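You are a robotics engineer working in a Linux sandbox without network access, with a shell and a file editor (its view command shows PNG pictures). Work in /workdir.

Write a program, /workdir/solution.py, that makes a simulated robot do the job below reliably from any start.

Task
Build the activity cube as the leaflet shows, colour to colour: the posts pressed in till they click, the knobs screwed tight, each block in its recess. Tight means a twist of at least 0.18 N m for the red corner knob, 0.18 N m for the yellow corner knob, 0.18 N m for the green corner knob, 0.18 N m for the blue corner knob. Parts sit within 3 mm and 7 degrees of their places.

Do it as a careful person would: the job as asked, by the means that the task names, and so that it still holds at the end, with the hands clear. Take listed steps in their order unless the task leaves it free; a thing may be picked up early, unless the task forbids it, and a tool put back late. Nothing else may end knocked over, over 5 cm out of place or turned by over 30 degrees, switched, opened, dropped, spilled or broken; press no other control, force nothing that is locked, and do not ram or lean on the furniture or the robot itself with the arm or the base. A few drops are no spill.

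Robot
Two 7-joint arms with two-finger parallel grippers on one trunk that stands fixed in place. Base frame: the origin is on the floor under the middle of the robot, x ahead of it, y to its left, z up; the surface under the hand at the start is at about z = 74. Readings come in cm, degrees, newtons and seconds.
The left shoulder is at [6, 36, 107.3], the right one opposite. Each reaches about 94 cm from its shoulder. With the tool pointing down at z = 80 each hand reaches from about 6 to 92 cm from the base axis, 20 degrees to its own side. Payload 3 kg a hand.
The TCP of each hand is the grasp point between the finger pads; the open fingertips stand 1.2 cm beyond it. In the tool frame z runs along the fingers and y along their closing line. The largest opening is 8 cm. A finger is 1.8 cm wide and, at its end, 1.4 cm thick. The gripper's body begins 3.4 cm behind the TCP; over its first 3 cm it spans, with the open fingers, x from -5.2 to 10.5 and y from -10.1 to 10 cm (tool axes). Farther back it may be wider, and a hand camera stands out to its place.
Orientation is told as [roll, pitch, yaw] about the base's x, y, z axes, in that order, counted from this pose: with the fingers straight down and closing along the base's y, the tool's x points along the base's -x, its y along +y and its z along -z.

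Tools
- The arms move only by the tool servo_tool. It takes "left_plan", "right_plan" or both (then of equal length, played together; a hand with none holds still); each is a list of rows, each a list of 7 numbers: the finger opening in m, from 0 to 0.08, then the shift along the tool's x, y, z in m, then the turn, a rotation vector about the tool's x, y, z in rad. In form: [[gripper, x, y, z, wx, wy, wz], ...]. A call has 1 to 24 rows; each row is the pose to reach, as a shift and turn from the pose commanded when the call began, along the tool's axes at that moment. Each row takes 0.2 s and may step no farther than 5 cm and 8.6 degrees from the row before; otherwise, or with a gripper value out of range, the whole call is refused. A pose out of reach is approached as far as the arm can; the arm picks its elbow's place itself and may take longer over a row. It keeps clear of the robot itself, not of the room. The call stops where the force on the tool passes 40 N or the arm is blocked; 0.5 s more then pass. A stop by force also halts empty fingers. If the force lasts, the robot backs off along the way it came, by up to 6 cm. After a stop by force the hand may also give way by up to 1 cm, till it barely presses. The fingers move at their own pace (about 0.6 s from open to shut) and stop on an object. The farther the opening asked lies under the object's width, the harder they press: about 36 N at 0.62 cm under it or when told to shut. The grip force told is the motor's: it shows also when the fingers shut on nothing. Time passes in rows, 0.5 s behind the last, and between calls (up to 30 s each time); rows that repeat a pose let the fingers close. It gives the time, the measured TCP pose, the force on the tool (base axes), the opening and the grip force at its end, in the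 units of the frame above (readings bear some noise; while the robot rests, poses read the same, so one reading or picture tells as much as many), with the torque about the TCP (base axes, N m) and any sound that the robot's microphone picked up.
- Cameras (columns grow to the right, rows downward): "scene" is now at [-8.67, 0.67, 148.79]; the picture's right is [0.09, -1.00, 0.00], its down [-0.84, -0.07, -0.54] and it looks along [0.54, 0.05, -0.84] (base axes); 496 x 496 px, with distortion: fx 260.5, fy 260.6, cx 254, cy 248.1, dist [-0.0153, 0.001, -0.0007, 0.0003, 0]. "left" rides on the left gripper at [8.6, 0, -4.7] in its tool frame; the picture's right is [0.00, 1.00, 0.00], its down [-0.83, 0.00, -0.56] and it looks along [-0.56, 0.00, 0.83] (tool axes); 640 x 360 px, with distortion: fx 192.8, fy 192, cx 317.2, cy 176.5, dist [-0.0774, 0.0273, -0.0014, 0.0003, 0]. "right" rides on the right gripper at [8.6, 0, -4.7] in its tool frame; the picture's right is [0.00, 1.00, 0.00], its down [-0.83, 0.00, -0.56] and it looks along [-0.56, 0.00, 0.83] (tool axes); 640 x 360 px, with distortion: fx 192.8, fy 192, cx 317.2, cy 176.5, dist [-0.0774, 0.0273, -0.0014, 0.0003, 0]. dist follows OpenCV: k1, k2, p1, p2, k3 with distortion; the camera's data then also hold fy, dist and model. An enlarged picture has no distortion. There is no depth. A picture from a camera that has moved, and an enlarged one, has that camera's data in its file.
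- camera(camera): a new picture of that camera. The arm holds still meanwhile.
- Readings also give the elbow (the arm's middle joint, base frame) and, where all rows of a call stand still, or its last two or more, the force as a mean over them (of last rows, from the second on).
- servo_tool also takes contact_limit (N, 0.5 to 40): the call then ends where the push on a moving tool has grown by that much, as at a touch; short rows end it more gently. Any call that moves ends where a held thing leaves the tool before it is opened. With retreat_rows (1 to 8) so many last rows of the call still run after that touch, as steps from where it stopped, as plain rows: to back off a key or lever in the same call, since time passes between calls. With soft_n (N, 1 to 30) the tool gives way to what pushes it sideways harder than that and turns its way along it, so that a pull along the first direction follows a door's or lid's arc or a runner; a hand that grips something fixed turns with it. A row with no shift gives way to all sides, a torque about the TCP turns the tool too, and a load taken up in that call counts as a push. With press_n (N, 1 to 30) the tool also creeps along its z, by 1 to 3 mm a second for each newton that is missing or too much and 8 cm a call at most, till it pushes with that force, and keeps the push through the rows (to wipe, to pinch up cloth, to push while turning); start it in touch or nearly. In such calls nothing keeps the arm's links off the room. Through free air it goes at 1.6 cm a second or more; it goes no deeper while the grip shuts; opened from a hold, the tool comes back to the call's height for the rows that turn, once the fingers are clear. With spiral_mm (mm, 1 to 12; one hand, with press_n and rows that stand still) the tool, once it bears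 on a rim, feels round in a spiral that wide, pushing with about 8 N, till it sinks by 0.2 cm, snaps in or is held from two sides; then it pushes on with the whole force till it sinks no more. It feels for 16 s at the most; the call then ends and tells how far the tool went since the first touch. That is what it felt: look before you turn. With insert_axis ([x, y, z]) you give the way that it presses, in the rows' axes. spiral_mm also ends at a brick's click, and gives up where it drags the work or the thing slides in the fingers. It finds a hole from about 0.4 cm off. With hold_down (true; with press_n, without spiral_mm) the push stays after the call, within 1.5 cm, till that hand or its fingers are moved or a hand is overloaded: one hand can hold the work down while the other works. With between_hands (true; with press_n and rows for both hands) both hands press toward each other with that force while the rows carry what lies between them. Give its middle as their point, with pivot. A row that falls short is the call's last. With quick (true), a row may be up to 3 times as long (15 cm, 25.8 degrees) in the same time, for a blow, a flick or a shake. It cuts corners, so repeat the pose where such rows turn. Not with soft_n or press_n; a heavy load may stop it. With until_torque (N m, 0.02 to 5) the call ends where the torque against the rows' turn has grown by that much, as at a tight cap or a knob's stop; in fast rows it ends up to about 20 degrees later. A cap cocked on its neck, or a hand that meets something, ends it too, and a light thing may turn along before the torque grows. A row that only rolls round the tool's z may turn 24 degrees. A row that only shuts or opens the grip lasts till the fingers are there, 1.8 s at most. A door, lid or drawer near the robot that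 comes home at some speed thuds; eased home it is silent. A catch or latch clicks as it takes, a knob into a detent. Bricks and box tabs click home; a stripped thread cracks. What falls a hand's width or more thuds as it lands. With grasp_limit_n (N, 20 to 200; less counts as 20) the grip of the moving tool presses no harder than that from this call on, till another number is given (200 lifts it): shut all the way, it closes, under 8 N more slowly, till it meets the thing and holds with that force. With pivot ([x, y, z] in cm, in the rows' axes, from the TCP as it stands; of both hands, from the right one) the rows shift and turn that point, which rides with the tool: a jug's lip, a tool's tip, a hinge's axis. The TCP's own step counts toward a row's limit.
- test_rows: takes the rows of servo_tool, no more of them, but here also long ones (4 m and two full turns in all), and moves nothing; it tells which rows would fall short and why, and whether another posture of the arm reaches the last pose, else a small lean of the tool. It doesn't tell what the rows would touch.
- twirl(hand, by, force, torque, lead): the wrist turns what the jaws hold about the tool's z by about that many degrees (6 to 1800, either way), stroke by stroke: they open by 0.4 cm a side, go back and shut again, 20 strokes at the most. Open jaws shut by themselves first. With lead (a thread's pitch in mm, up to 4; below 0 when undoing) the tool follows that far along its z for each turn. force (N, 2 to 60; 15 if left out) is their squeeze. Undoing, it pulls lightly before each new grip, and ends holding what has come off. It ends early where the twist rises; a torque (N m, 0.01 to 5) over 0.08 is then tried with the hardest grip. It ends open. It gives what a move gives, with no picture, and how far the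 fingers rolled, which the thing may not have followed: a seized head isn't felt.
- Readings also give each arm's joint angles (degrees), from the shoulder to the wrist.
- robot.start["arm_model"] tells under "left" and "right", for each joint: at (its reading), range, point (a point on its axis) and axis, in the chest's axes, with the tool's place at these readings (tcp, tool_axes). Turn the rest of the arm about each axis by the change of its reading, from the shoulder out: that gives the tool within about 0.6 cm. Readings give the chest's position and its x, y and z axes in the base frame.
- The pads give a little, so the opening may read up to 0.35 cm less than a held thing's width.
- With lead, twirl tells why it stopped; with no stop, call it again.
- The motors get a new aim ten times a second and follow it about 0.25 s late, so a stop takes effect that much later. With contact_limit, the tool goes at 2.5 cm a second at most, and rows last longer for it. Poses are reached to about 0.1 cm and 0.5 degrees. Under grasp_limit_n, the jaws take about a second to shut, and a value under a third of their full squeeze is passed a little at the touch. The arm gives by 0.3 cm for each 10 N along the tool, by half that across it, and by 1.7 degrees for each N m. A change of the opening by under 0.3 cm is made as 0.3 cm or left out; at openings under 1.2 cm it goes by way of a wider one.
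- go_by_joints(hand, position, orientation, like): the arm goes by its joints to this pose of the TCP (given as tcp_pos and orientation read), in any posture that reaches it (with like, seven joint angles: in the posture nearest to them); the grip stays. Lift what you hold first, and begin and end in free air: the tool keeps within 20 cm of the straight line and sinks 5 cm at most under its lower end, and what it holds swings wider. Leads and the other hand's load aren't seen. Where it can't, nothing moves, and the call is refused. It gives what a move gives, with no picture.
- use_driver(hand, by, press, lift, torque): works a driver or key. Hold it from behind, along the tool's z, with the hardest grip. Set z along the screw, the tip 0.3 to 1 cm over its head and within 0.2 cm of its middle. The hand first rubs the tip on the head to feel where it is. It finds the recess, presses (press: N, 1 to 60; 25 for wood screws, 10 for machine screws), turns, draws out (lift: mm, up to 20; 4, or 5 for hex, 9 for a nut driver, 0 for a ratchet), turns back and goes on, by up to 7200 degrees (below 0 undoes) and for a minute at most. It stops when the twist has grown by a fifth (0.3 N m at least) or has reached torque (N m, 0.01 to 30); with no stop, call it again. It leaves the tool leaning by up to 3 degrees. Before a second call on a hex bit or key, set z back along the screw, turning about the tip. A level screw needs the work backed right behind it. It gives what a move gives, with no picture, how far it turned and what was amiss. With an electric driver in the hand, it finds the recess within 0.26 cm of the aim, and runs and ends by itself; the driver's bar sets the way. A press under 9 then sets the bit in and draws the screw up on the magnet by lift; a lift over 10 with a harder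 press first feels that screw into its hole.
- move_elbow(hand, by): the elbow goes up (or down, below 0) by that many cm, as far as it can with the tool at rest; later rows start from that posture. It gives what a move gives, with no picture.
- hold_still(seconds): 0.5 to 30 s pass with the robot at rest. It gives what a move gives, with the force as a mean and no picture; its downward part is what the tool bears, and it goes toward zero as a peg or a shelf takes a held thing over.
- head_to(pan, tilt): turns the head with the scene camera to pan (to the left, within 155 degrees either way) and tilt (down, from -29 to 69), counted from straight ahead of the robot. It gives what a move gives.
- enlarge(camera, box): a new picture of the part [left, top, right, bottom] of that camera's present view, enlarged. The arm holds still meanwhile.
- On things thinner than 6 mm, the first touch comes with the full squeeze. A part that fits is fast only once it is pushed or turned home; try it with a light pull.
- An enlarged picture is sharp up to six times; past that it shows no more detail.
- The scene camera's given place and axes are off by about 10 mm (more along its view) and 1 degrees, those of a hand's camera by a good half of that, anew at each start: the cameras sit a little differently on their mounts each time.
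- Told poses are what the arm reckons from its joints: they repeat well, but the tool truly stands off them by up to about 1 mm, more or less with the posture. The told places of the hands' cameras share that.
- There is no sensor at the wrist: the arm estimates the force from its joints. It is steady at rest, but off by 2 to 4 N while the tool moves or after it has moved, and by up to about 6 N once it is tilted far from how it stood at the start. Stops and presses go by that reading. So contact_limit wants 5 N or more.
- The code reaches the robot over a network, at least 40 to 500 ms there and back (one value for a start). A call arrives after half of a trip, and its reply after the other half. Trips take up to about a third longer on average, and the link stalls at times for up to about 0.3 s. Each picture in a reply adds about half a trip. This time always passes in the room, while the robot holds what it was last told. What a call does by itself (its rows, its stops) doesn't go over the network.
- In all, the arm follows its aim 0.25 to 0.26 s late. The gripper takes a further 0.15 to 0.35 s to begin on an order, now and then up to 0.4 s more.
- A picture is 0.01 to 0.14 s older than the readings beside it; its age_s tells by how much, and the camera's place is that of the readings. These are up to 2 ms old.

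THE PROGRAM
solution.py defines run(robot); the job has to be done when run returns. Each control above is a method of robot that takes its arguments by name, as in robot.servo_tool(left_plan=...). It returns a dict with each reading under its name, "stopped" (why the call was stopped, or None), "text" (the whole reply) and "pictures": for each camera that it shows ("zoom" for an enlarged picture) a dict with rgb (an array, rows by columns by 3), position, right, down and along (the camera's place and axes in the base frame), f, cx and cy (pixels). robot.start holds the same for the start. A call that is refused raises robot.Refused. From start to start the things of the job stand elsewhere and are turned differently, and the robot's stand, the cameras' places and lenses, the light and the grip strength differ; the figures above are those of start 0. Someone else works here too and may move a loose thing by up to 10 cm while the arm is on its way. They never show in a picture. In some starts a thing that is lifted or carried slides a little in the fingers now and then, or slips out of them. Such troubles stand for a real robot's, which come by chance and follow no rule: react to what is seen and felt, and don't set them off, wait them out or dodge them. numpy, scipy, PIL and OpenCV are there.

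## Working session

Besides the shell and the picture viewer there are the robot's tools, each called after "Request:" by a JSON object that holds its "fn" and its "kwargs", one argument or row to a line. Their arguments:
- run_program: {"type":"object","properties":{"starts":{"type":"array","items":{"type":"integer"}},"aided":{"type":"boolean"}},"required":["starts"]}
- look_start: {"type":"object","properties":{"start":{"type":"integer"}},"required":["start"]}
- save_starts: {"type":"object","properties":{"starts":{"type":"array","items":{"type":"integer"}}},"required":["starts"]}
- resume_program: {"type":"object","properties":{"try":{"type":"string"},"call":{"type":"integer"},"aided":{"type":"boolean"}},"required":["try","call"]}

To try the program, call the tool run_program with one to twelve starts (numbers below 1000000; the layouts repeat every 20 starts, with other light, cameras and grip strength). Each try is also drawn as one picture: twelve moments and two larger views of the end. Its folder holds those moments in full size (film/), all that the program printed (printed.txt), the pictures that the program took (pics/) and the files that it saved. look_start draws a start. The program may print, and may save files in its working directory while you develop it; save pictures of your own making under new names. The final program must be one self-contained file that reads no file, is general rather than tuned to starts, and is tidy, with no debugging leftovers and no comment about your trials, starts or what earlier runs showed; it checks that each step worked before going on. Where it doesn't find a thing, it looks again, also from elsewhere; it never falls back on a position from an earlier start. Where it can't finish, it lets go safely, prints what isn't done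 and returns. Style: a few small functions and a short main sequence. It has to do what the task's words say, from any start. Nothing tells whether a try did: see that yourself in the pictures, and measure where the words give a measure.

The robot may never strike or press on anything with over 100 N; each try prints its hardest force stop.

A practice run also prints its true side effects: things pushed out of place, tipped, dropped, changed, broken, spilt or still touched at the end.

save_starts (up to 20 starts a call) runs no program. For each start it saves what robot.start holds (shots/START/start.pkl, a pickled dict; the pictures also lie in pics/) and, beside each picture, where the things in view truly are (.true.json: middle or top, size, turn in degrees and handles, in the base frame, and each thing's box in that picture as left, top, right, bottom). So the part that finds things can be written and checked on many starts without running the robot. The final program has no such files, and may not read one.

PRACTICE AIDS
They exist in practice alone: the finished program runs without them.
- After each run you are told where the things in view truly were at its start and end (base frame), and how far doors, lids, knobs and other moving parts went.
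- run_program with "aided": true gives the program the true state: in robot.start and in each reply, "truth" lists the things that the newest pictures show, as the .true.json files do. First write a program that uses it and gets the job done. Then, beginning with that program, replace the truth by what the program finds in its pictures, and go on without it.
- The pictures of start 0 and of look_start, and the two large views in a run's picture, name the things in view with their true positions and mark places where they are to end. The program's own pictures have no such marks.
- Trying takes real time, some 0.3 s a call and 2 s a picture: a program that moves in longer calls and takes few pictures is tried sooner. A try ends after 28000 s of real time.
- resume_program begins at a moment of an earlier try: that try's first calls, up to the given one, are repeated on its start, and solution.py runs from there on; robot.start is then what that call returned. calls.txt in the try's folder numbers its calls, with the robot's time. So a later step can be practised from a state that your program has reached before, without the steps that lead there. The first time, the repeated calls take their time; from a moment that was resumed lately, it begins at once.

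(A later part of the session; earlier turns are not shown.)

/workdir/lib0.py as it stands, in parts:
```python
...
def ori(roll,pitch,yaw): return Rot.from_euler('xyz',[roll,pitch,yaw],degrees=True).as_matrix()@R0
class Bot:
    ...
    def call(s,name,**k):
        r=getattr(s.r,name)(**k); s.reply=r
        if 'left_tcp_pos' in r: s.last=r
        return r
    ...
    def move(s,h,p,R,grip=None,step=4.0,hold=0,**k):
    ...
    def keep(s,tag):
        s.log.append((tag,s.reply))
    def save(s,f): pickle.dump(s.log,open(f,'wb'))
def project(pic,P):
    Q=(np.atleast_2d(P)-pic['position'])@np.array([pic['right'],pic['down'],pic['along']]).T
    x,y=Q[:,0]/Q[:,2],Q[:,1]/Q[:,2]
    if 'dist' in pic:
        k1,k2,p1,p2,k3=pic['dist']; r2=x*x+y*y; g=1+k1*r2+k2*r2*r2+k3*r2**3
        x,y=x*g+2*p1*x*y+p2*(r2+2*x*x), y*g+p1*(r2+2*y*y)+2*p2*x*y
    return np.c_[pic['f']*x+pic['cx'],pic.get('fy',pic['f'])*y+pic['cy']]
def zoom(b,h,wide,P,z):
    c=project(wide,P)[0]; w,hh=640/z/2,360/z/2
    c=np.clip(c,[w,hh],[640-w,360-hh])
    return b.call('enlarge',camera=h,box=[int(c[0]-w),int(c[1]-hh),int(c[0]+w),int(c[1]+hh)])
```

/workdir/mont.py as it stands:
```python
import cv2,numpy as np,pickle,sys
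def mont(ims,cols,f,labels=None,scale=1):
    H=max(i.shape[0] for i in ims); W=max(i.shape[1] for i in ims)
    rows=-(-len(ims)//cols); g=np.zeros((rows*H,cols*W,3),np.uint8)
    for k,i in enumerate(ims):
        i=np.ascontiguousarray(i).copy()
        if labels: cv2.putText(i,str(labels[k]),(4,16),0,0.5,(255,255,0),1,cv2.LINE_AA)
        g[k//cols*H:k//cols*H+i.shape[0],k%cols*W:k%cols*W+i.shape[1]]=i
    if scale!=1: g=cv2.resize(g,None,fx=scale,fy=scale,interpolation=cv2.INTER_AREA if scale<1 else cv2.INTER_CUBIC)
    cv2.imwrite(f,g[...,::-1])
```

View /workdir/my/a.png

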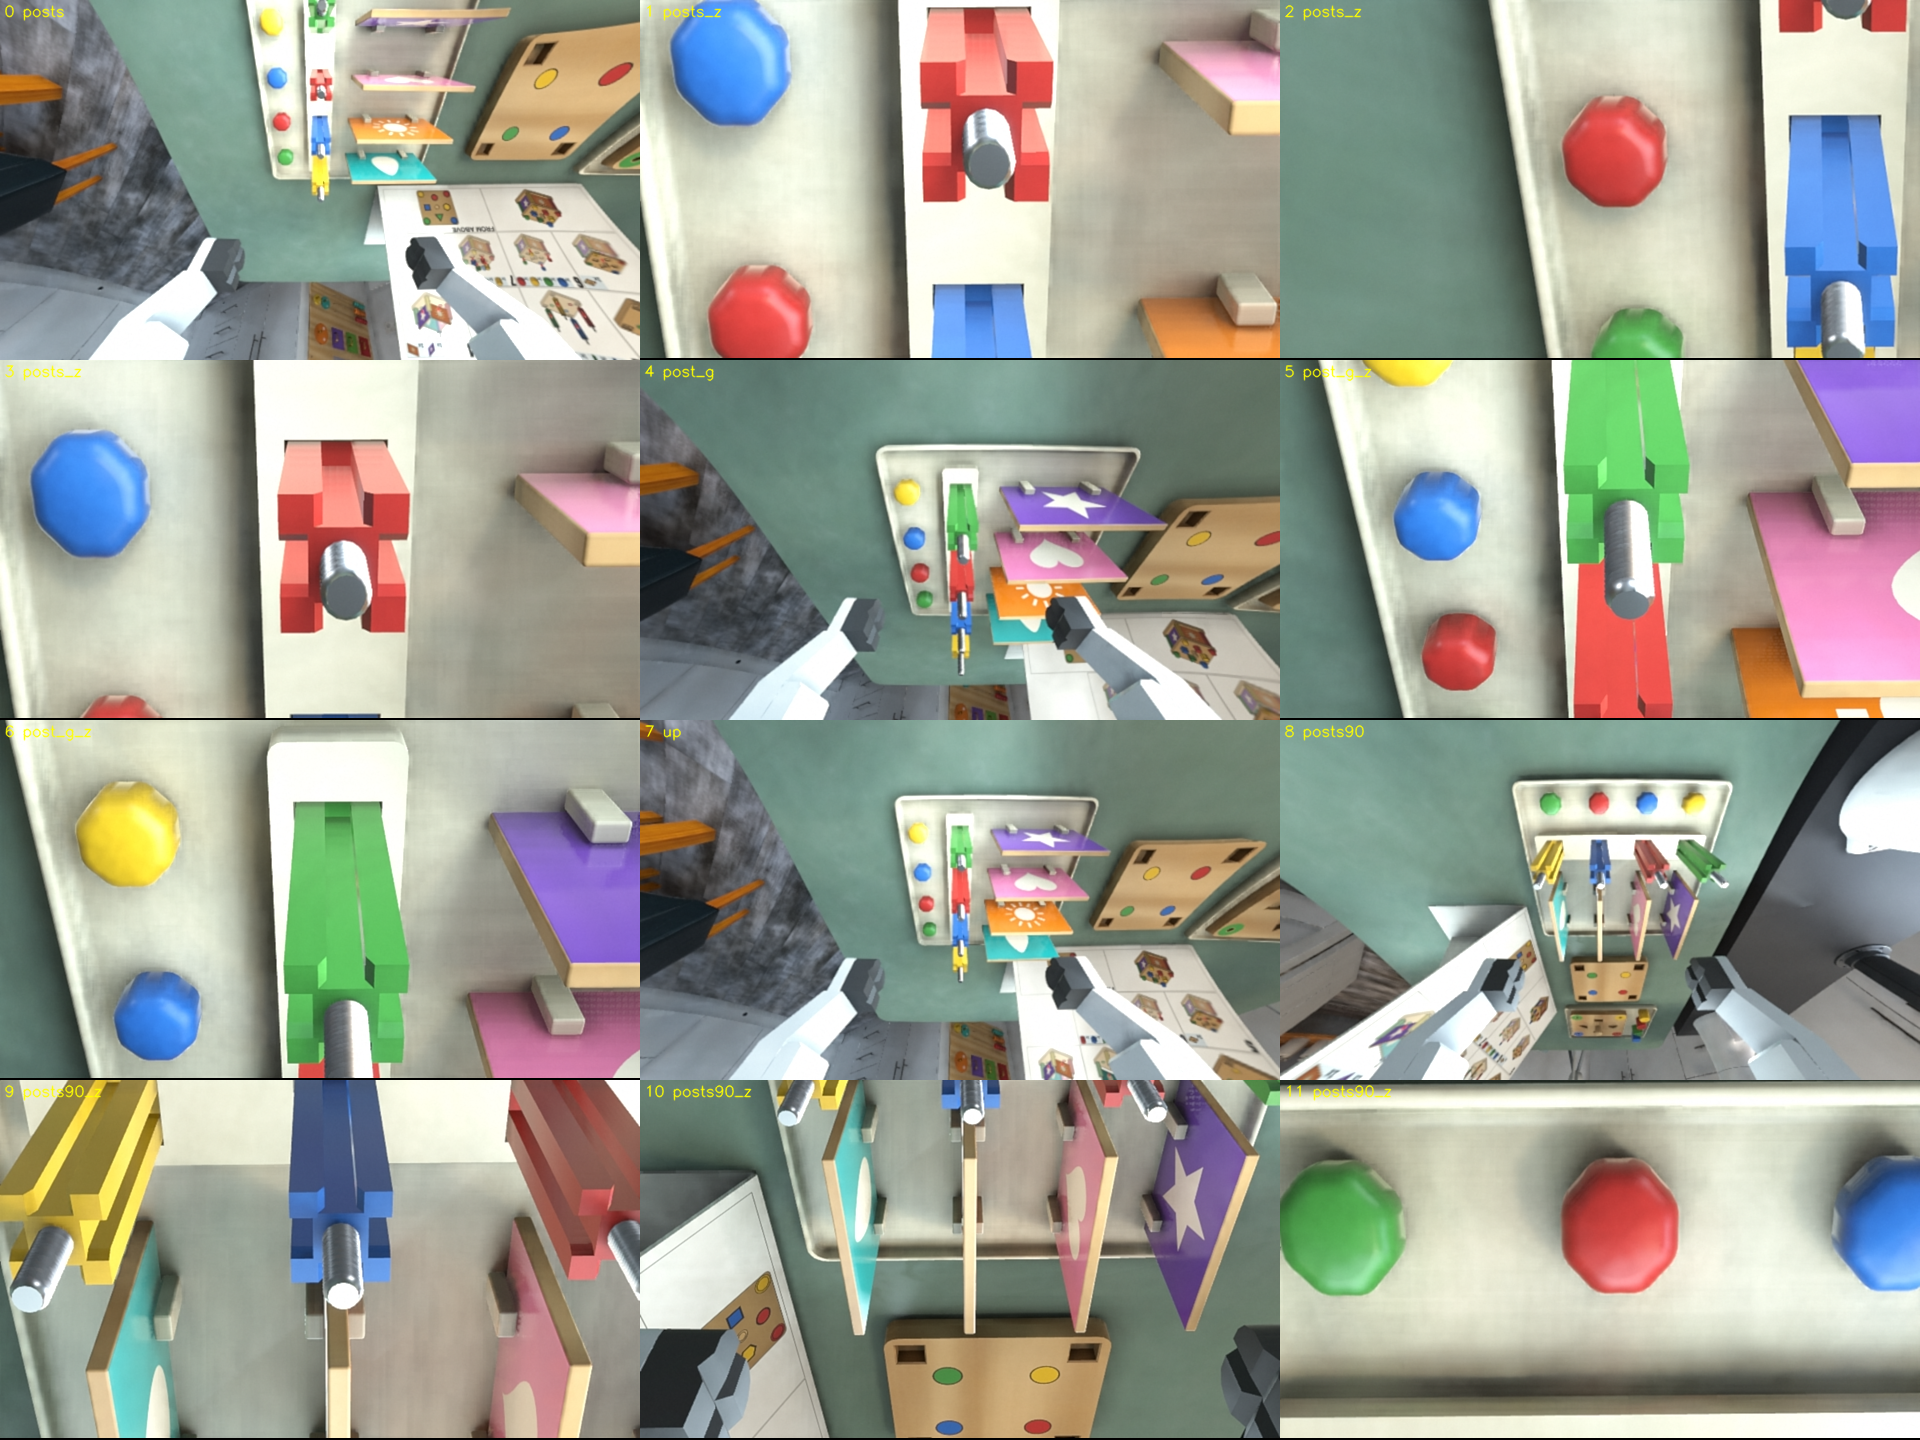

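View /workdir/my/b.png

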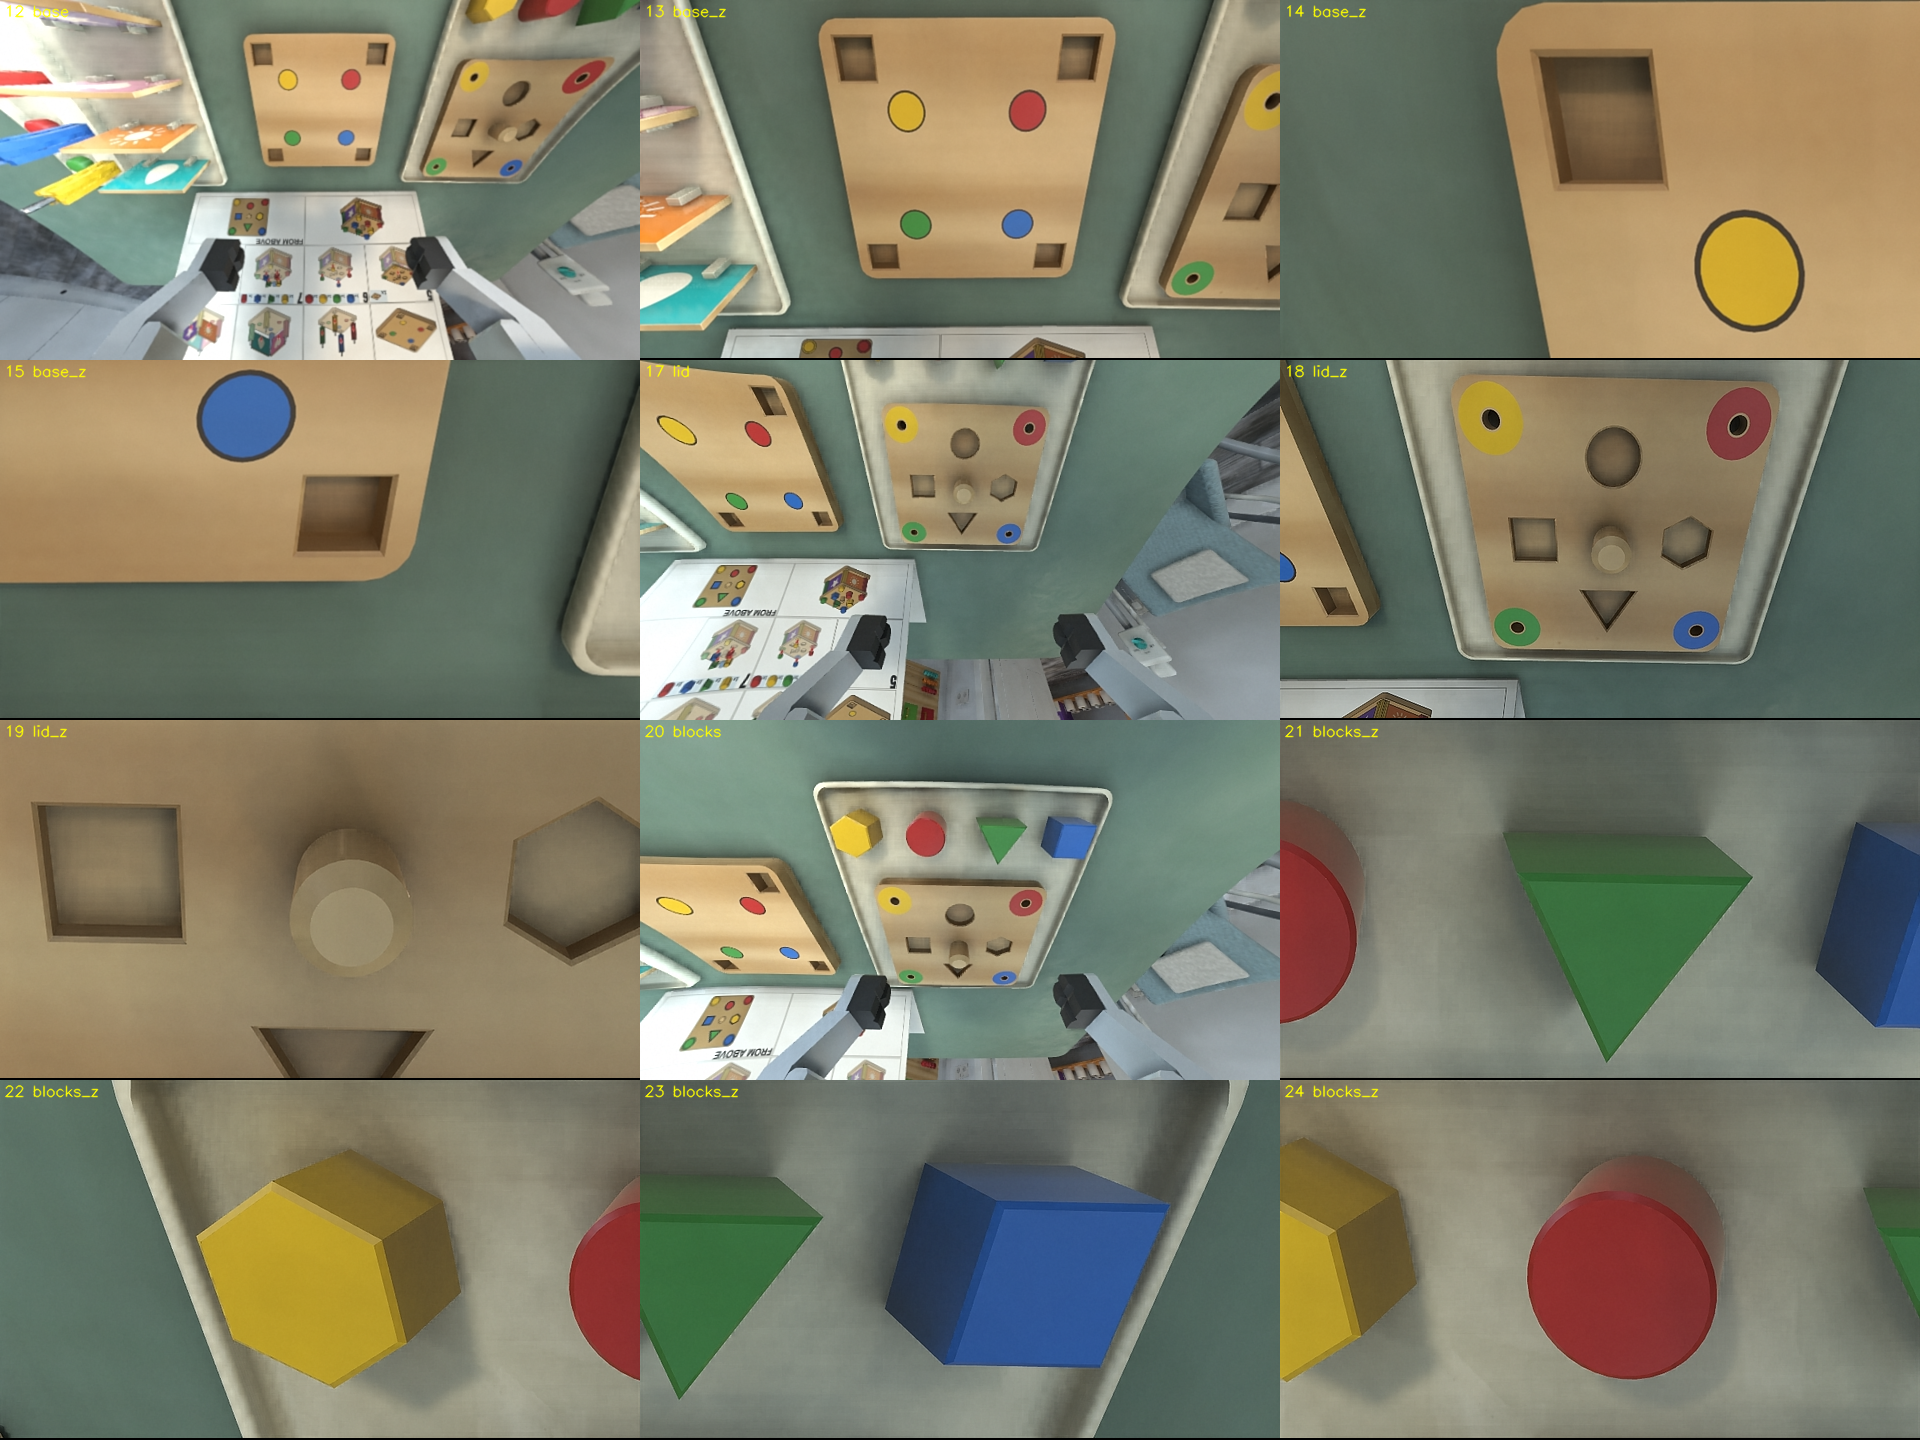

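```bash
cd /workdir; cat >> lib0.py <<'E'
def ray(pic,uv):
    uv=np.atleast_2d(np.array(uv,float))
    if 'dist' in pic:
        K=np.array([[pic['f'],0,pic['cx']],[0,pic['fy'],pic['cy']],[0,0,1]])
        xy=cv2.undistortPoints(uv[:,None],K,np.array(pic['dist']))[:,0]
    else: xy=(uv-[pic['cx'],pic['cy']])/pic['f']
    return np.c_[xy,np.ones(len(xy))]@np.array([pic['right'],pic['down'],pic['along']])
def onplane(pic,uv,z):
    d=ray(pic,uv); return pic['position']+d*((z-pic['position'][2])/d[:,2])[:,None]
def tri(obs):
    A=np.zeros((3,3));b=np.zeros(3)
    for pic,uv in obs:
        d=ray(pic,uv)[0]; d/=np.linalg.norm(d); M=np.eye(3)-np.outer(d,d); A+=M; b+=M@pic['position']
    return np.linalg.solve(A,b)
E
python3 -c "
from lib0 import *
np.set_printoptions(precision=2,suppress=True)
d=pickle.load(open('shots/0/start.pkl','rb'))['pictures']
print('foot',onplane(d['left'],[[93,60],[375,56]],74), onplane(d['right'],[[405,97],[381,195],[424,195]],74))
print('foot scene',onplane(d['scene'],[[205,192],[323,200]],74))
print('top left',tri([(d['left'],[428,301]),(d['scene'],[202,108])]))
L=pickle.load(open('my/e1.pkl','rb'))
p=L[13][1]['pictures']['zoom']; print({k:v for k,v in p.items() if k!='rgb'})
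print(onplane(p,[[266,111],[387,110],[276,224],[377,224]],76))
print(onplane(p,[[88,327],[518,326]],74))
"

```

```text
foot [[ 59.96 -17.45  74.  ]
 [ 59.7   26.04  74.  ]] [[ 59.03 -16.01  74.  ]
 [ 78.26 -16.22  74.  ]
 [ 78.35  -7.05  74.  ]]
foot scene [[ 63.32  26.36  74.  ]
 [ 63.08 -19.86  74.  ]]
top left [ 73.01  24.77 102.16]
{'position': array([ 36.31,   6.89, 102.78]), 'right': array([0., 1., 0.]), 'down': array([ 0.83, -0.  ,  0.56]), 'along': array([ 0.56, -0.  , -0.83]), 'f': 362.9, 'cx': 322.6, 'cy': 297.5, 'age_s': 0.028}
[[39.61  3.15 76.  ]
 [39.58 11.15 76.  ]
 [47.56  3.21 76.  ]
 [47.58 11.14 76.  ]]
[[ 59.46 -16.98  74.  ]
 [ 59.46  26.65  74.  ]]
```

```bash
cd /workdir
cat > solution.py <<'E'
import sys; sys.path.insert(0,'/workdir')
from lib0 import *
def run(robot):
    b=Bot(robot)
    T={t['name']:t for t in robot.start['truth']}
    c=np.array(T['cube base']['centre'][:2]+[76.]); l=np.array(T['cube lid']['centre'][:2]+[76.])
    def view(h,p,o,tag,zs=(),grip=None):
        b.move(h,p,ori(*o),grip=grip,hold=3)
        w=b.call('camera',camera=h); b.keep(tag); w=w['pictures'][h]
        for P,z in zs:
            zoom(b,h,w,P,z); b.keep(tag+'_z')
    for h,s in (('right',1),('left',-1)):
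        o='left' if h=='right' else 'right'
        b.move(o,[c[0]-8,42*s,104],ori(0,0,0))
        b.move(h,c+[-5,-5*s,24],ori(0,0,0))
        for yaw,dz,off in [(0,20,0),(45,20,0),(90,20,0),(135,20,0),(180,20,0),(90,13,0),(0,13,0),(-45,13,0),(-90,13,0),(-90,20,0),(0,13,-5),(0,6,-3),(0,27,-3)]:
            view(h,c+[off,0,dz],[0,0,yaw*s],f'{h}_base_{yaw}',[(c,1.7 if dz>15 else 1.3)] if dz>7 else [])
        for r,p in [(20,0),(-20,0),(0,-20),(0,20)]:
            view(h,c+[-4,0,18],[r,p,0],f'{h}_base_tilt',[(c,1.5)])
        # fingers over the table
        b.move(h,c+[-14,0,18],ori(0,20,0))
        for g in (8,4,0):
            b.move(h,c+[-14,0,18],ori(0,20,0),grip=g,hold=6)
            w=b.call('camera',camera=h); b.keep(f'{h}_fing{g}')
            b.call('enlarge',camera=h,box=[180,200,460,358] if g==8 else [240,230,400,320]); b.keep(f'{h}_fing{g}_z')
        b.move(h,c+[-10,0,24],ori(0,0,0),grip=8)
    b.save(f'/workdir/my/cal_{c[0]:.0f}_{robot.start["left_tcp_pos"][0]:.0f}.pkl')
E
```

```text
(no output)
```

Request:
{"fn": "run_program", "kwargs": {
  "starts": [0,9],
  "aided": true
}}

```text
start 0: the program ran to its end; ended at 130 s after 126 calls; force stops 0; side effects: none; picture: runs/006_start0/film.png
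truly, at the start (base frame, cm): cube base middle [44.6, 6.8, 75.0], turned -90.0 degrees; orange sun panel middle [46.9, -17.8, 78.6], turned -90.0 degrees; purple star panel middle [34.5, -17.8, 78.6], turned -90.0 degrees; teal raindrop panel middle [53.1, -17.8, 78.6], turned -90.0 degrees; pink heart panel middle [40.7, -17.8, 78.6], turned -90.0 degrees; cube lid middle [47.2, 33.3, 76.4], turned -92.0 degrees; red round block middle [33.2, 30.8, 75.9], turned -92.0 degrees; blue square block middle [33.5, 42.4, 75.9], turned -92.0 degrees; green triangle block middle [33.1, 37.1, 75.9], turned -62.0 degrees; yellow hexagon block middle [33.0, 25.0, 75.9], turned -92.0 degrees; red corner post middle [40.7, -28.3, 80.4], turned -90.0 degrees; red corner knob middle [46.9, -34.1, 75.4], turned -135.0 degrees; yellow corner post middle [53.1, -28.3, 80.4], turned -90.0 degrees; yellow corner knob middle [34.5, -34.1, 75.4], turned -135.0 degrees; green corner post middle [34.5, -28.3, 80.4], turned -90.0 degrees; green corner knob middle [53.1, -34.1, 75.4], turned -135.0 degrees
truly, at the end (base frame, cm): cube base middle [44.6, 6.8, 75.0], turned -90.0 degrees; orange sun panel middle [46.9, -17.8, 78.6], turned -90.0 degrees; purple star panel middle [34.5, -17.8, 78.6], turned -90.0 degrees; teal raindrop panel middle [53.1, -17.8, 78.6], turned -90.0 degrees; pink heart panel middle [40.7, -17.8, 78.6], turned -90.0 degrees; cube lid middle [47.2, 33.3, 76.4], turned -92.0 degrees; red round block middle [33.2, 30.8, 75.9], turned -92.0 degrees; blue square block middle [33.5, 42.4, 75.9], turned -92.0 degrees; green triangle block middle [33.1, 37.1, 75.9], turned -62.0 degrees; yellow hexagon block middle [33.0, 25.0, 75.9], turned -92.0 degrees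; red corner post middle [40.7, -28.3, 80.4], turned -90.0 degrees; red corner knob middle [46.9, -34.1, 75.4], turned -135.0 degrees; yellow corner post middle [53.1, -28.3, 80.4], turned -90.0 degrees; yellow corner knob middle [34.5, -34.1, 75.4], turned -135.0 degrees; green corner post middle [34.5, -28.3, 80.4], turned -90.0 degrees; green corner knob middle [53.1, -34.1, 75.4], turned -135.0 degrees

start 9: the program ran to its end; ended at 126 s after 126 calls; force stops 0; side effects: none; picture: runs/006_start9/film.png
truly, at the start (base frame, cm): cube base middle [65.7, 5.2, 75.0], turned -90.0 degrees; orange sun panel middle [68.1, -17.8, 78.6], turned -90.0 degrees; purple star panel middle [55.7, -17.8, 78.6], turned -90.0 degrees; teal raindrop panel middle [74.3, -17.8, 78.6], turned -90.0 degrees; pink heart panel middle [61.9, -17.8, 78.6], turned -90.0 degrees; cube lid middle [68.3, 31.1, 76.4], turned -89.0 degrees; red round block middle [54.4, 28.1, 75.9], turned -89.0 degrees; blue square block middle [54.3, 39.7, 75.9], turned -89.0 degrees; green triangle block middle [54.1, 34.3, 75.9], turned -59.0 degrees; yellow hexagon block middle [54.5, 22.3, 75.9], turned -89.0 degrees; red corner post middle [61.9, -28.3, 80.4], turned -90.0 degrees; red corner knob middle [68.1, -34.1, 75.4], turned -135.0 degrees; yellow corner post middle [74.3, -28.3, 80.4], turned -90.0 degrees; yellow corner knob middle [55.7, -34.1, 75.4], turned -135.0 degrees; green corner post middle [55.7, -28.3, 80.4], turned -90.0 degrees; green corner knob middle [74.3, -34.1, 75.4], turned -135.0 degrees
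truly, at the end (base frame, cm): cube base middle [65.7, 5.2, 75.0], turned -90.0 degrees; orange sun panel middle [68.1, -17.8, 78.6], turned -90.0 degrees; purple star panel middle [55.7, -17.8, 78.6], turned -90.0 degrees; teal raindrop panel middle [74.3, -17.8, 78.6], turned -90.0 degrees; pink heart panel middle [61.9, -17.8, 78.6], turned -90.0 degrees; cube lid middle [68.3, 31.1, 76.4], turned -89.0 degrees; red round block middle [54.4, 28.1, 75.9], turned -89.0 degrees; blue square block middle [54.3, 39.7, 75.9], turned -89.0 degrees; green triangle block middle [54.1, 34.3, 75.9], turned -59.0 degrees; yellow hexagon block middle [54.5, 22.3, 75.9], turned -89.0 degrees; red corner post middle [61.9, -28.3, 80.4], turned -90.0 degrees; red corner knob middle [68.1, -34.1, 75.4], turned -135.0 degrees; yellow corner post middle [74.3, -28.3, 80.4], turned -90.0 degrees; yellow corner knob middle [55.7, -34.1, 75.4], turned -135.0 degrees; green corner post middle [55.7, -28.3, 80.4], turned -90.0 degrees; green corner knob middle [74.3, -34.1, 75.4], turned -135.0 degrees
```

```bash
cd /workdir; ls my; cat > cal1.py <<'E'
from lib0 import *
from mont import mont
from scipy.optimize import least_squares
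from scipy.ndimage import map_coordinates
import sys,glob
np.set_printoptions(precision=3,suppress=True,linewidth=160)
def pose(v):
    T=np.eye(4); T[:3,:3]=Rot.from_rotvec(v[3:]).as_matrix(); T[:3,3]=v[:3]; return T
def camT(p):
    T=np.eye(4); T[:3,:3]=Rot.from_matrix(np.array([p['right'],p['down'],p['along']]).T).as_matrix(); T[:3,3]=p['position']; return T
def withT(p,T):
    q=dict(p); q['right'],q['down'],q['along']=T[:3,:3].T; q['position']=T[:3,3]; return q
def ap(T,P): return P@T[:3,:3].T+T[:3,3]
a=np.linspace(0,2*np.pi,48,endpoint=False); C=np.c_[np.cos(a),np.sin(a),0*a]
D=np.array([[4,4,0],[4,-4,0],[-4,4,0],[-4,-4,0.]])
def dots(p,T):
    out=[]
    g=p['rgb'].astype(float).max(2)
    hsv=cv2.cvtColor(p['rgb'],cv2.COLOR_RGB2HSV)
    for d,hue in zip(D,(108,62,178,24)):
        c=ap(T,d); uv=project(p,c)[0]
        m=(np.abs((hsv[...,0].astype(int)-hue+90)%180-90)<(5 if hue==24 else 12))&(hsv[...,1]>(170 if hue==24 else 100))
        n,lab,st,ce=cv2.connectedComponentsWithStats(m.astype(np.uint8))
        ok=[k for k in range(1,n) if st[k,4]>60]
        if not ok: out.append(None); continue
        k=min(ok,key=lambda k:np.linalg.norm(ce[k]-uv))
        c2=onplane(p,ce[k],76)[0]
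        if np.linalg.norm(c2-c)>2: out.append(None); continue
        for it in range(3):
            rr=np.linspace(.9,1.5,61)
            P=c2+C[:,None]*rr[None,:,None]
            uv=project(p,P.reshape(-1,3)); pr=map_coordinates(g,uv[:,::-1].T,order=3).reshape(48,-1)
            i=np.clip(pr.argmin(1),1,59); ar=np.arange(48)
            w=np.maximum(0,(pr.min(1)*.5+.5*np.minimum(pr[:,0],pr[:,-1]))[:,None]-pr); r=(w*rr).sum(1)/(w.sum(1)+1e-9)
            A=np.c_[C[:,:2],np.ones(48)]; s=np.linalg.lstsq(A,r,rcond=None)[0]; c2[:2]+=s[:2]
        e=np.std(A@s-r)
        out.append((project(p,c2)[0],s[2],e) if e<0.03 else None)
    return out
if __name__=='__main__':
  for f in glob.glob('my/cal_*.pkl'):
    L=pickle.load(open(f,'rb'))
    c=[t for t in L[0][1]['truth'] if t['name']=='cube base'][0]['centre']
    for h in ('right','left'):
        obs=[]
        for t,r in L:
            if t.startswith(h+'_base'):
                p=list(r['pictures'].values())[0]
                o=dots(p,pose(np.array([c[0],c[1],76,0,0,0])))
                obs.append((t,p,o))
        def res(x,sel,per=False):
            B=pose(np.r_[x[6:9],0,0,x[9]]); out=[]
            for t,p,o in sel:
                q=withT(p,camT(p)@pose(x[:6]))
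                e=[(project(q,ap(B,d))[0]-k[0])*np.linalg.norm(q['position']-ap(B,d))/p['f'] for d,k in zip(D,o) if k]
                out.append(np.ravel(e))
            return out if per else np.concatenate(out)
        x0=np.r_[np.zeros(6),c[:2],76,0]
        for name,sel in (('zoom',[o for o in obs if o[0].endswith('_z')]),('raw',[o for o in obs if not o[0].endswith('_z')]),('zoom notilt',[o for o in obs if o[0].endswith('_z') and 'tilt' not in o[0]])):
            s=least_squares(res,x0,args=(sel,))
            print(f,h,name,s.x[:3],np.degrees(s.x[3:6]),s.x[6:9],np.degrees(s.x[9]).round(2),'rms',np.std(s.fun).round(4))
            if name=='zoom' and h=='right':
                for (t,p,o),e in zip(sel,res(s.x,sel,True)): print('  ',t,e, np.mean([k[1] for k in o if k]).round(3))
E
python3 cal1.py
```

```text
a.png
all.png
b.png
cal_45_68.pkl
cal_66_54.pkl
e1.pkl
my/cal_45_68.pkl right zoom [-0.338  0.128  0.594] [-0.982  0.058  0.389] [44.495  6.877 75.776] -0.28 rms 0.023
   right_base_0_z [-0.01   0.04  -0.018  0.038 -0.008  0.021 -0.033  0.015] 1.171
   right_base_45_z [-0.009  0.041 -0.027  0.03   0.002  0.034 -0.013  0.001] 1.17
   right_base_90_z [-0.003  0.027 -0.014 -0.001  0.007  0.024  0.018 -0.   ] 1.171
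   right_base_135_z [-0.027  0.009 -0.012 -0.017 -0.009  0.011] 1.169
   right_base_180_z [-0.018 -0.037  0.014 -0.033 -0.004 -0.02   0.008 -0.016] 1.177
   right_base_90_z [0.022 0.026 0.016 0.038 0.002 0.027] 1.167
   right_base_0_z [-0.016 -0.022  0.006 -0.022 -0.018 -0.011 -0.009 -0.015] 1.176
   right_base_-45_z [-0.023  0.011 -0.005 -0.009 -0.012  0.017  0.008  0.001] 1.178
   right_base_-90_z [-0.004  0.053 -0.006  0.026  0.02   0.047  0.026  0.015] 1.178
   right_base_-90_z [ 0.028 -0.004  0.015  0.022 -0.002 -0.012  0.005  0.01 ] 1.173
   right_base_0_z [ 0.018 -0.071  0.02  -0.071  0.015 -0.062  0.008 -0.071] 1.164
   right_base_0_z [ 0.025  0.041 -0.012  0.035  0.033 -0.008 -0.023 -0.017] 1.157
   right_base_tilt_z [ 0.014 -0.017  0.003 -0.01  -0.001 -0.03  -0.031 -0.024] 1.169
   right_base_tilt_z [-0.011  0.011 -0.011 -0.007  0.011  0.006 -0.002 -0.02 ] 1.158
   right_base_tilt_z [ 0.019  0.016 -0.004  0.014  0.028 -0.013 -0.017 -0.021] 1.15
   right_base_tilt_z [ 0.004 -0.006  0.009 -0.013  0.011 -0.005  0.006 -0.015] 1.171
my/cal_45_68.pkl right raw [-0.36   0.099  0.613] [-1.063  0.157  0.42 ] [44.493  6.876 75.791] -0.28 rms 0.0263
my/cal_45_68.pkl right zoom notilt [-0.382  2.051 -2.25 ] [-1.026  0.208  0.24 ] [44.497  6.885 79.223] -0.08 rms 0.0228
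my/cal_45_68.pkl left zoom [-0.661 -0.519  0.686] [-0.509 -0.254  0.306] [44.507  6.583 75.791] -0.1 rms 0.0243
my/cal_45_68.pkl left raw [-0.661 -0.571  0.708] [-0.643 -0.206  0.351] [44.503  6.581 75.813] -0.11 rms 0.0281
my/cal_45_68.pkl left zoom notilt [-0.679 -1.242  1.736] [-0.546 -0.19   0.215] [44.498  6.579 74.523] 0.02 rms 0.0233
my/cal_66_54.pkl right zoom [-0.395 -0.926  1.149] [-0.274  0.223  0.129] [65.569  5.194 75.721] -0.31 rms 0.0256
   right_base_0_z [ 0.006  0.054 -0.009  0.052  0.011  0.031 -0.018  0.023] 1.225
   right_base_45_z [-0.02   0.055 -0.035  0.044 -0.013  0.046 -0.024  0.019] 1.226
   right_base_90_z [-0.015  0.034 -0.025 -0.006  0.008  0.03   0.017 -0.007] 1.224
   right_base_135_z [-0.021  0.013  0.003 -0.021  0.001  0.027] 1.221
   right_base_180_z [-0.014  0.002  0.029  0.003 -0.001  0.032  0.021  0.027] 1.227
   right_base_90_z [-0.007  0.013 -0.021  0.008 -0.015  0.006] 1.249
   right_base_0_z [-0.023  0.026 -0.008  0.025 -0.026  0.032 -0.017  0.025] 1.252
   right_base_-45_z [ 0.007  0.007  0.018 -0.003  0.013  0.005  0.019  0.004] 1.253
   right_base_-90_z [ 0.028  0.008  0.025 -0.004  0.04   0.007  0.045 -0.008] 1.256
   right_base_-90_z [ 0.014  0.005  0.005  0.031 -0.018  0.005 -0.008  0.029] 1.227
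   right_base_0_z [-0.003 -0.067 -0.001 -0.066 -0.001 -0.062 -0.008 -0.067] 1.246
   right_base_0_z [ 0.034  0.025 -0.009  0.022  0.039 -0.026 -0.017 -0.035] 1.199
   right_base_tilt_z [ 0.014 -0.017 -0.002 -0.01   0.007 -0.033 -0.029 -0.029] 1.228
   right_base_tilt_z [-0.008  0.003 -0.007 -0.005  0.005 -0.006 -0.003 -0.02 ] 1.216
   right_base_tilt_z [ 0.012 -0.001 -0.017 -0.009  0.02  -0.042 -0.032 -0.057] 1.233
   right_base_tilt_z [ 0.011 -0.043  0.012 -0.038  0.012 -0.04   0.004 -0.04 ] 1.214
my/cal_66_54.pkl right raw [-0.424 -0.966  1.156] [-0.398  0.348  0.159] [65.564  5.197 75.745] -0.3 rms 0.0291
my/cal_66_54.pkl right zoom notilt [-0.402  0.332 -0.714] [-0.301  0.252  0.081] [65.564  5.194 77.966] -0.26 rms 0.0242
my/cal_66_54.pkl left zoom [-0.128 -0.056  0.471] [ 0.213 -0.38   0.305] [65.675  5.145 75.927] -0.58 rms 0.0346
my/cal_66_54.pkl left raw [-0.13  -0.155  0.516] [-0.009 -0.306  0.282] [65.672  5.143 75.935] -0.55 rms 0.0392
my/cal_66_54.pkl left zoom notilt [-0.153 -0.627  1.284] [ 0.165 -0.239 -0.094] [65.661  5.154 74.933] -0.15 rms 0.0282
```

```bash
cd /workdir; cat > cal2.py <<'E'
from cal1 import *
import os
for f in glob.glob('my/cal_*.pkl'):
    L=pickle.load(open(f,'rb'))
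    c=[t for t in L[0][1]['truth'] if t['name']=='cube base'][0]['centre']
    for h in ('right','left'):
        obs=[]
        for t,r in L:
            if t.startswith(h+'_base'):
                p=list(r['pictures'].values())[0]
                obs.append((t,p,dots(p,pose(np.array([c[0],c[1],76,0,0,0])))))
        # raw vs zoom
        dd=[]
        for (t,p,o),(t2,p2,o2) in zip(obs,obs[1:]):
            if t2==t+'_z':
                for k,k2 in zip(o,o2):
                    if k and k2:
                        dd.append(np.r_[k[0],k[0]-project(p,p['position']+ray(p2,k2[0]))[0],p2['f']/p['f']])
        dd=np.array(dd); print(h,'raw-zoom px',dd[:,2:4].mean(0),dd[:,2:4].std(0), 'slope',np.polyfit(dd[:,0],dd[:,2],1)[0].round(4),np.polyfit(dd[:,1],dd[:,3],1)[0].round(4))
        sel=[o for o in obs if o[0].endswith('_z')]
        def res(x,free,per=False):
            e=np.zeros(7); e[free]=x[10:]
            B=pose(np.r_[x[6:9],0,0,x[9]]); out=[]
            for t,p,o in sel:
                q=withT(p,camT(p)@pose(x[:6])); q['fy']=q['f']*(1+e[0]+e[1]); q['f']=q['f']*(1+e[0]); q['cx']+=e[2]*q['f']/190; q['cy']+=e[3]*q['f']/190
                B=pose(np.r_[x[6:9],e[5],e[6],x[9]])
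                out.append(np.ravel([(project(q,ap(B,d*(1+e[4])))[0]-k[0])*np.linalg.norm(q['position']-ap(B,d))/p['f'] for d,k in zip(D,o) if k]))
            return out if per else np.concatenate(out)
        for free in ([],[0],[4],[0,1,2,3],[5,6],[0,1,2,3,4,5,6]):
            s=least_squares(res,np.r_[np.zeros(6),c[:2],76,0,np.zeros(len(free))],args=(free,))
            print('  ',free,s.x[:3],np.degrees(s.x[3:6]),s.x[6:9],np.degrees(s.x[9]).round(2),s.x[10:].round(4),'rms',np.std(s.fun).round(4))
E
python3 cal2.py; python3 -c "
from mont import *
L=pickle.load(open('my/cal_45_68.pkl','rb'))+pickle.load(open('my/cal_66_54.pkl','rb'))
S=[(t,r) for t,r in L if t.startswith('right_fing') and t.endswith('z')]
mont([list(r['pictures'].values())[0]['rgb'] for t,r in S],3,'my/a.png',[t for t,r in S])"
```

```text
right raw-zoom px [-0.189 -0.072] [0.06  0.068] slope -0.0005 0.0007
   [] [-0.338  0.128  0.594] [-0.982  0.058  0.389] [44.495  6.877 75.776] -0.28 [] rms 0.023
   [0] [-0.338  0.12   0.627] [-0.999  0.057  0.39 ] [44.496  6.876 75.775] -0.28 [-0.002] rms 0.0229
   [4] [-0.339  0.229  0.687] [-0.863  0.07   0.394] [44.486  6.877 75.949] -0.28 [-0.011] rms 0.0157
   [0, 1, 2, 3] [-0.337  0.04   0.896] [-0.364 -0.038  0.378] [44.495  6.877 75.783] -0.28 [-0.012  0.004 -0.339 -2.798] rms 0.0189
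   [5, 6] [-0.336  0.132  0.597] [-0.972  0.054  0.386] [44.496  6.878 75.78 ] -0.3 [-0.003  0.002] rms 0.0226
   [0, 1, 2, 3, 4, 5, 6] [-0.338  0.192  0.802] [-0.645 -0.043  0.382] [44.488  6.878 75.939] -0.29 [-0.004  0.    -0.384 -1.03  -0.01  -0.002  0.001] rms 0.0146
left raw-zoom px [-0.185 -0.045] [0.071 0.092] slope -0.0002 0.0011
   [] [-0.661 -0.519  0.686] [-0.509 -0.254  0.306] [44.507  6.583 75.791] -0.1 [] rms 0.0243
   [0] [-0.662 -0.51   0.64 ] [-0.489 -0.252  0.306] [44.507  6.583 75.793] -0.1 [0.002] rms 0.0242
   [4] [-0.645 -0.401  0.781] [-0.379 -0.28   0.299] [44.497  6.581 75.978] -0.1 [-0.012] rms 0.0164
   [0, 1, 2, 3] [-0.656 -0.584  0.908] [ 0.174 -0.313  0.293] [44.506  6.582 75.801] -0.09 [-0.009  0.004 -0.169 -2.854] rms 0.0201
   [5, 6] [-0.658 -0.513  0.688] [-0.497 -0.26   0.301] [44.507  6.584 75.795] -0.11 [-0.002  0.003] rms 0.0239
   [0, 1, 2, 3, 4, 5, 6] [-0.642 -0.415  0.816] [-0.109 -0.331  0.285] [44.498  6.583 75.975] -0.12 [-0.001 -0.    -0.161 -1.041 -0.011 -0.003  0.002] rms 0.0149
right raw-zoom px [-0.183 -0.067] [0.058 0.081] slope -0.0004 0.001
   [] [-0.395 -0.926  1.149] [-0.274  0.223  0.129] [65.569  5.194 75.721] -0.31 [] rms 0.0256
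   [0] [-0.396 -0.92   1.112] [-0.26   0.225  0.129] [65.569  5.195 75.723] -0.31 [0.002] rms 0.0255
   [4] [-0.394 -0.767  1.263] [-0.096  0.236  0.13 ] [65.556  5.197 75.958] -0.31 [-0.016] rms 0.0108
   [0, 1, 2, 3] [-0.395 -0.994  1.376] [0.422 0.107 0.117] [65.568  5.195 75.729] -0.31 [-0.01   0.005 -0.409 -2.927] rms 0.0207
   [5, 6] [-0.392 -0.917  1.151] [-0.256  0.215  0.125] [65.57   5.195 75.726] -0.32 [-0.002  0.003] rms 0.0252
   [0, 1, 2, 3, 4, 5, 6] [-0.393 -0.735  1.21 ] [-0.028  0.104  0.12 ] [65.557  5.197 75.982] -0.32 [ 0.004 -0.002 -0.459 -0.075 -0.017 -0.001  0.001] rms 0.0092
left raw-zoom px [-0.195 -0.062] [0.065 0.088] slope -0.0001 0.0011
   [] [-0.128 -0.056  0.471] [ 0.213 -0.38   0.305] [65.675  5.145 75.927] -0.58 [] rms 0.0346
   [0] [-0.128 -0.047  0.432] [ 0.23  -0.379  0.305] [65.675  5.145 75.929] -0.58 [0.002] rms 0.0345
   [4] [-0.121  0.072  0.582] [ 0.359 -0.399  0.305] [65.664  5.14  76.134] -0.59 [-0.014] rms 0.028
   [0, 1, 2, 3] [-0.125 -0.127  0.667] [ 0.76  -0.226  0.319] [65.673  5.145 75.93 ] -0.58 [-0.009  0.006  0.565 -2.342] rms 0.0307
   [5, 6] [-0.13  -0.045  0.475] [ 0.235 -0.377  0.307] [65.676  5.144 75.932] -0.58 [0.002 0.003] rms 0.0343
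   [0, 1, 2, 3, 4, 5, 6] [-0.122  0.052  0.551] [ 0.499 -0.259  0.316] [65.666  5.14  76.099] -0.58 [-0.     0.003  0.479 -0.499 -0.011  0.001  0.004] rms 0.0272
```

View /workdir/my/a.png

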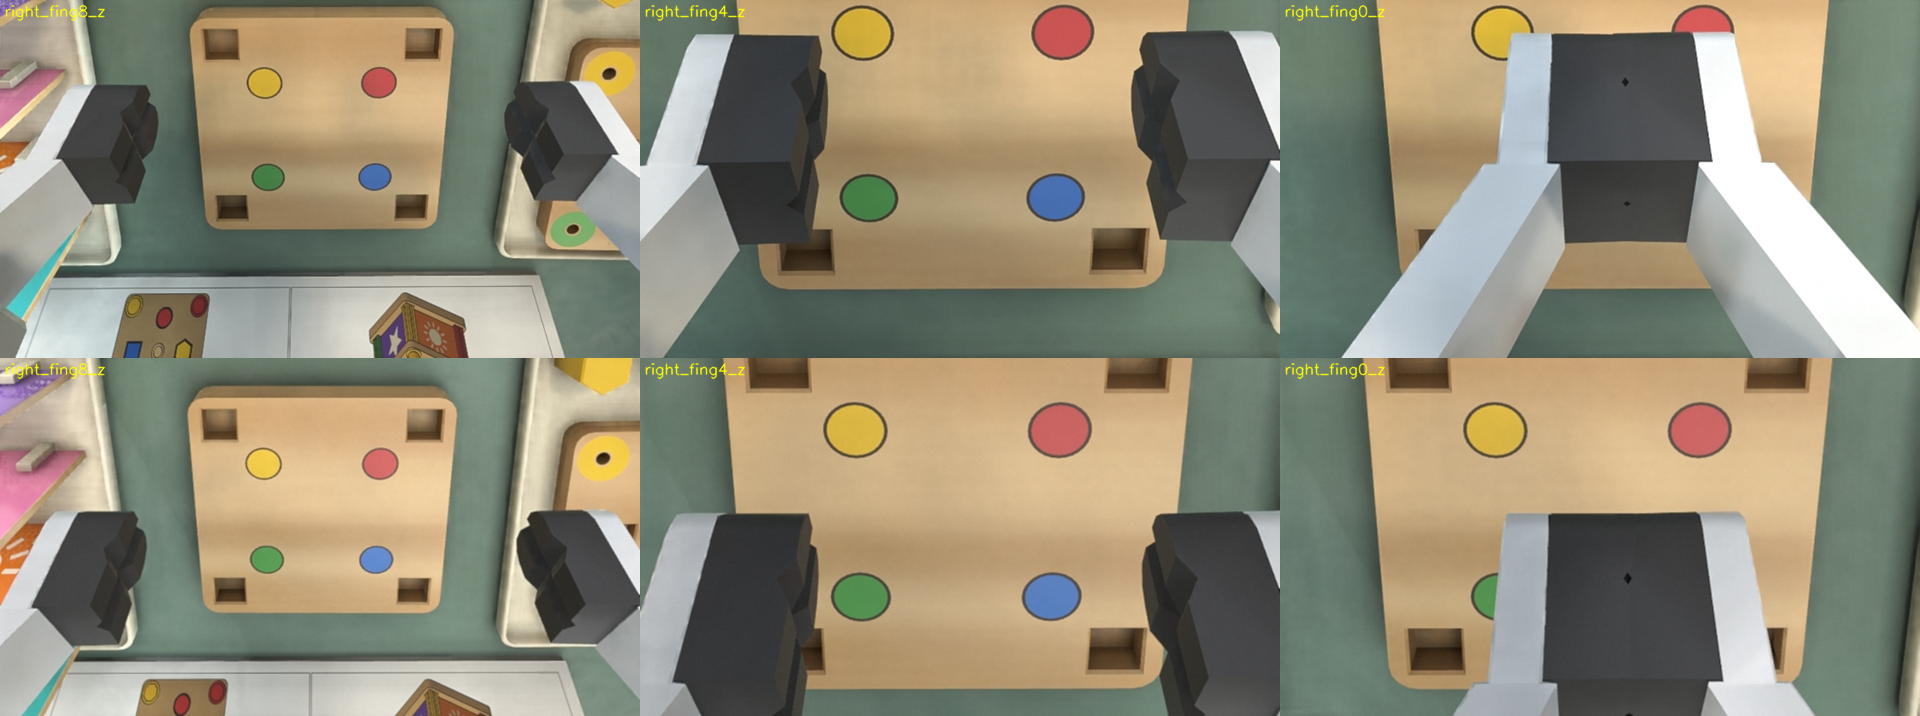

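```bash
cd /workdir; cat > meas.py <<'E'
from cal1 import *
DEL={'right':pose(np.r_[-0.339,0.229,0.687,np.radians([-0.863,0.07,0.394])]),'left':pose(np.r_[-0.645,-0.401,0.781,np.radians([-0.379,-0.28,0.299])])}
L=pickle.load(open('my/e1.pkl','rb'))
def pic(k,h):
    p=list(L[k][1]['pictures'].values())[0]; return withT(p,camT(p)@DEL[h])
def ortho(p,c,z,half,n=600,step=0.5,yaw=0):
    g=(np.arange(n)+.5)/n*2*half-half
    X,Y=np.meshgrid(-g,-g,indexing='ij'); cs,sn=np.cos(np.radians(yaw)),np.sin(np.radians(yaw))
    uv=project(p,np.c_[c[0]+cs*X.ravel()-sn*Y.ravel(),c[1]+sn*X.ravel()+cs*Y.ravel(),np.full(n*n,z)]).reshape(n,n,2).astype(np.float32)
    im=cv2.remap(p['rgb'],uv[...,0],uv[...,1],cv2.INTER_CUBIC)
    for t in np.arange(-np.floor(half/step)*step,half,step):
        k=int(round((half-t)/2/half*n-.5))
        cv2.line(im,(k,0),(k,10),(255,0,255),1); cv2.line(im,(0,k),(10,k),(255,0,255),1)
        cv2.putText(im,f'{t:.1f}',(k-10,30),0,.33,(255,0,255)); cv2.putText(im,f'{t:.1f}',(12,k+3),0,.33,(255,0,255))
    return im
if __name__=='__main__':
    r=lambda k:pic(k,'right'); l=lambda k:pic(k,'left')
    print('red post top corner', tri([(r(1),[280,62]),(r(3),[278,134])]))
    print('stud top red',tri([(r(1),[349,163]),(r(9),[652,208])]))
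    print('stud top blue',tri([(r(2),[563,345]),(r(9),[343,210])]))
    print('stud top green',tri([(r(5),[349,241]),(r(8),[443,164])]))
    print('blue top corner -x,-y',tri([(r(2),[505,246]),(r(9),[392,108])]),' -x,+y',tri([(r(2),[617,247]),(r(9),[390,200])]))
    print('green top corners',tri([(r(5),[284,102]),(r(6),[284,245])]))
    print('holder top',tri([(r(2),[510,115]),(r(9),[383,-10])]), tri([(r(3),[285,80]),(r(0),[311.5,67])]))
    print('lid hole y',tri([(l(18),[211,59]),(l(20),[254.5,181.5])]),'lid hole b',tri([(l(18),[416,270]),(l(20),[364.5,258])]),'peg',tri([(l(19),[351,206]),(l(20),[320,241.5])]))
    mont([ortho(r(14),[44.486-6.6,6.877-6.6],75.95,3),ortho(r(15),[44.486+6.6,6.877+6.6],75.95,3),ortho(r(3),[40.6,-28.3],84.4,1.6,step=.2),
          ortho(l(18),[47.1,33.1],75.9,9.5,step=1,yaw=-2),ortho(l(19),[47.1,33.1],75.9,7,step=1,yaw=-2),ortho(r(11),[46.8,-34.1],75.8,2,step=.2)],3,'my/a.png')
E
python3 meas.py
```

```text
red post top corner [ 36.885 -28.62  104.271]
stud top red [ 40.65  -28.182  86.245]
stud top blue [ 46.796 -28.178  86.152]
stud top green [ 34.528 -28.206  86.261]
blue top corner -x,-y [ 45.742 -29.31   83.962]  -x,+y [ 45.725 -27.125  84.092]
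green top corners [ 26.413 -28.58   95.234]
holder top [ 45.498 -29.351  76.513] [ 36.885 -28.62  104.272]
lid hole y [40.102 26.549 75.904] lid hole b [53.973 39.731 75.914] peg [47.282 33.203 77.921]
```

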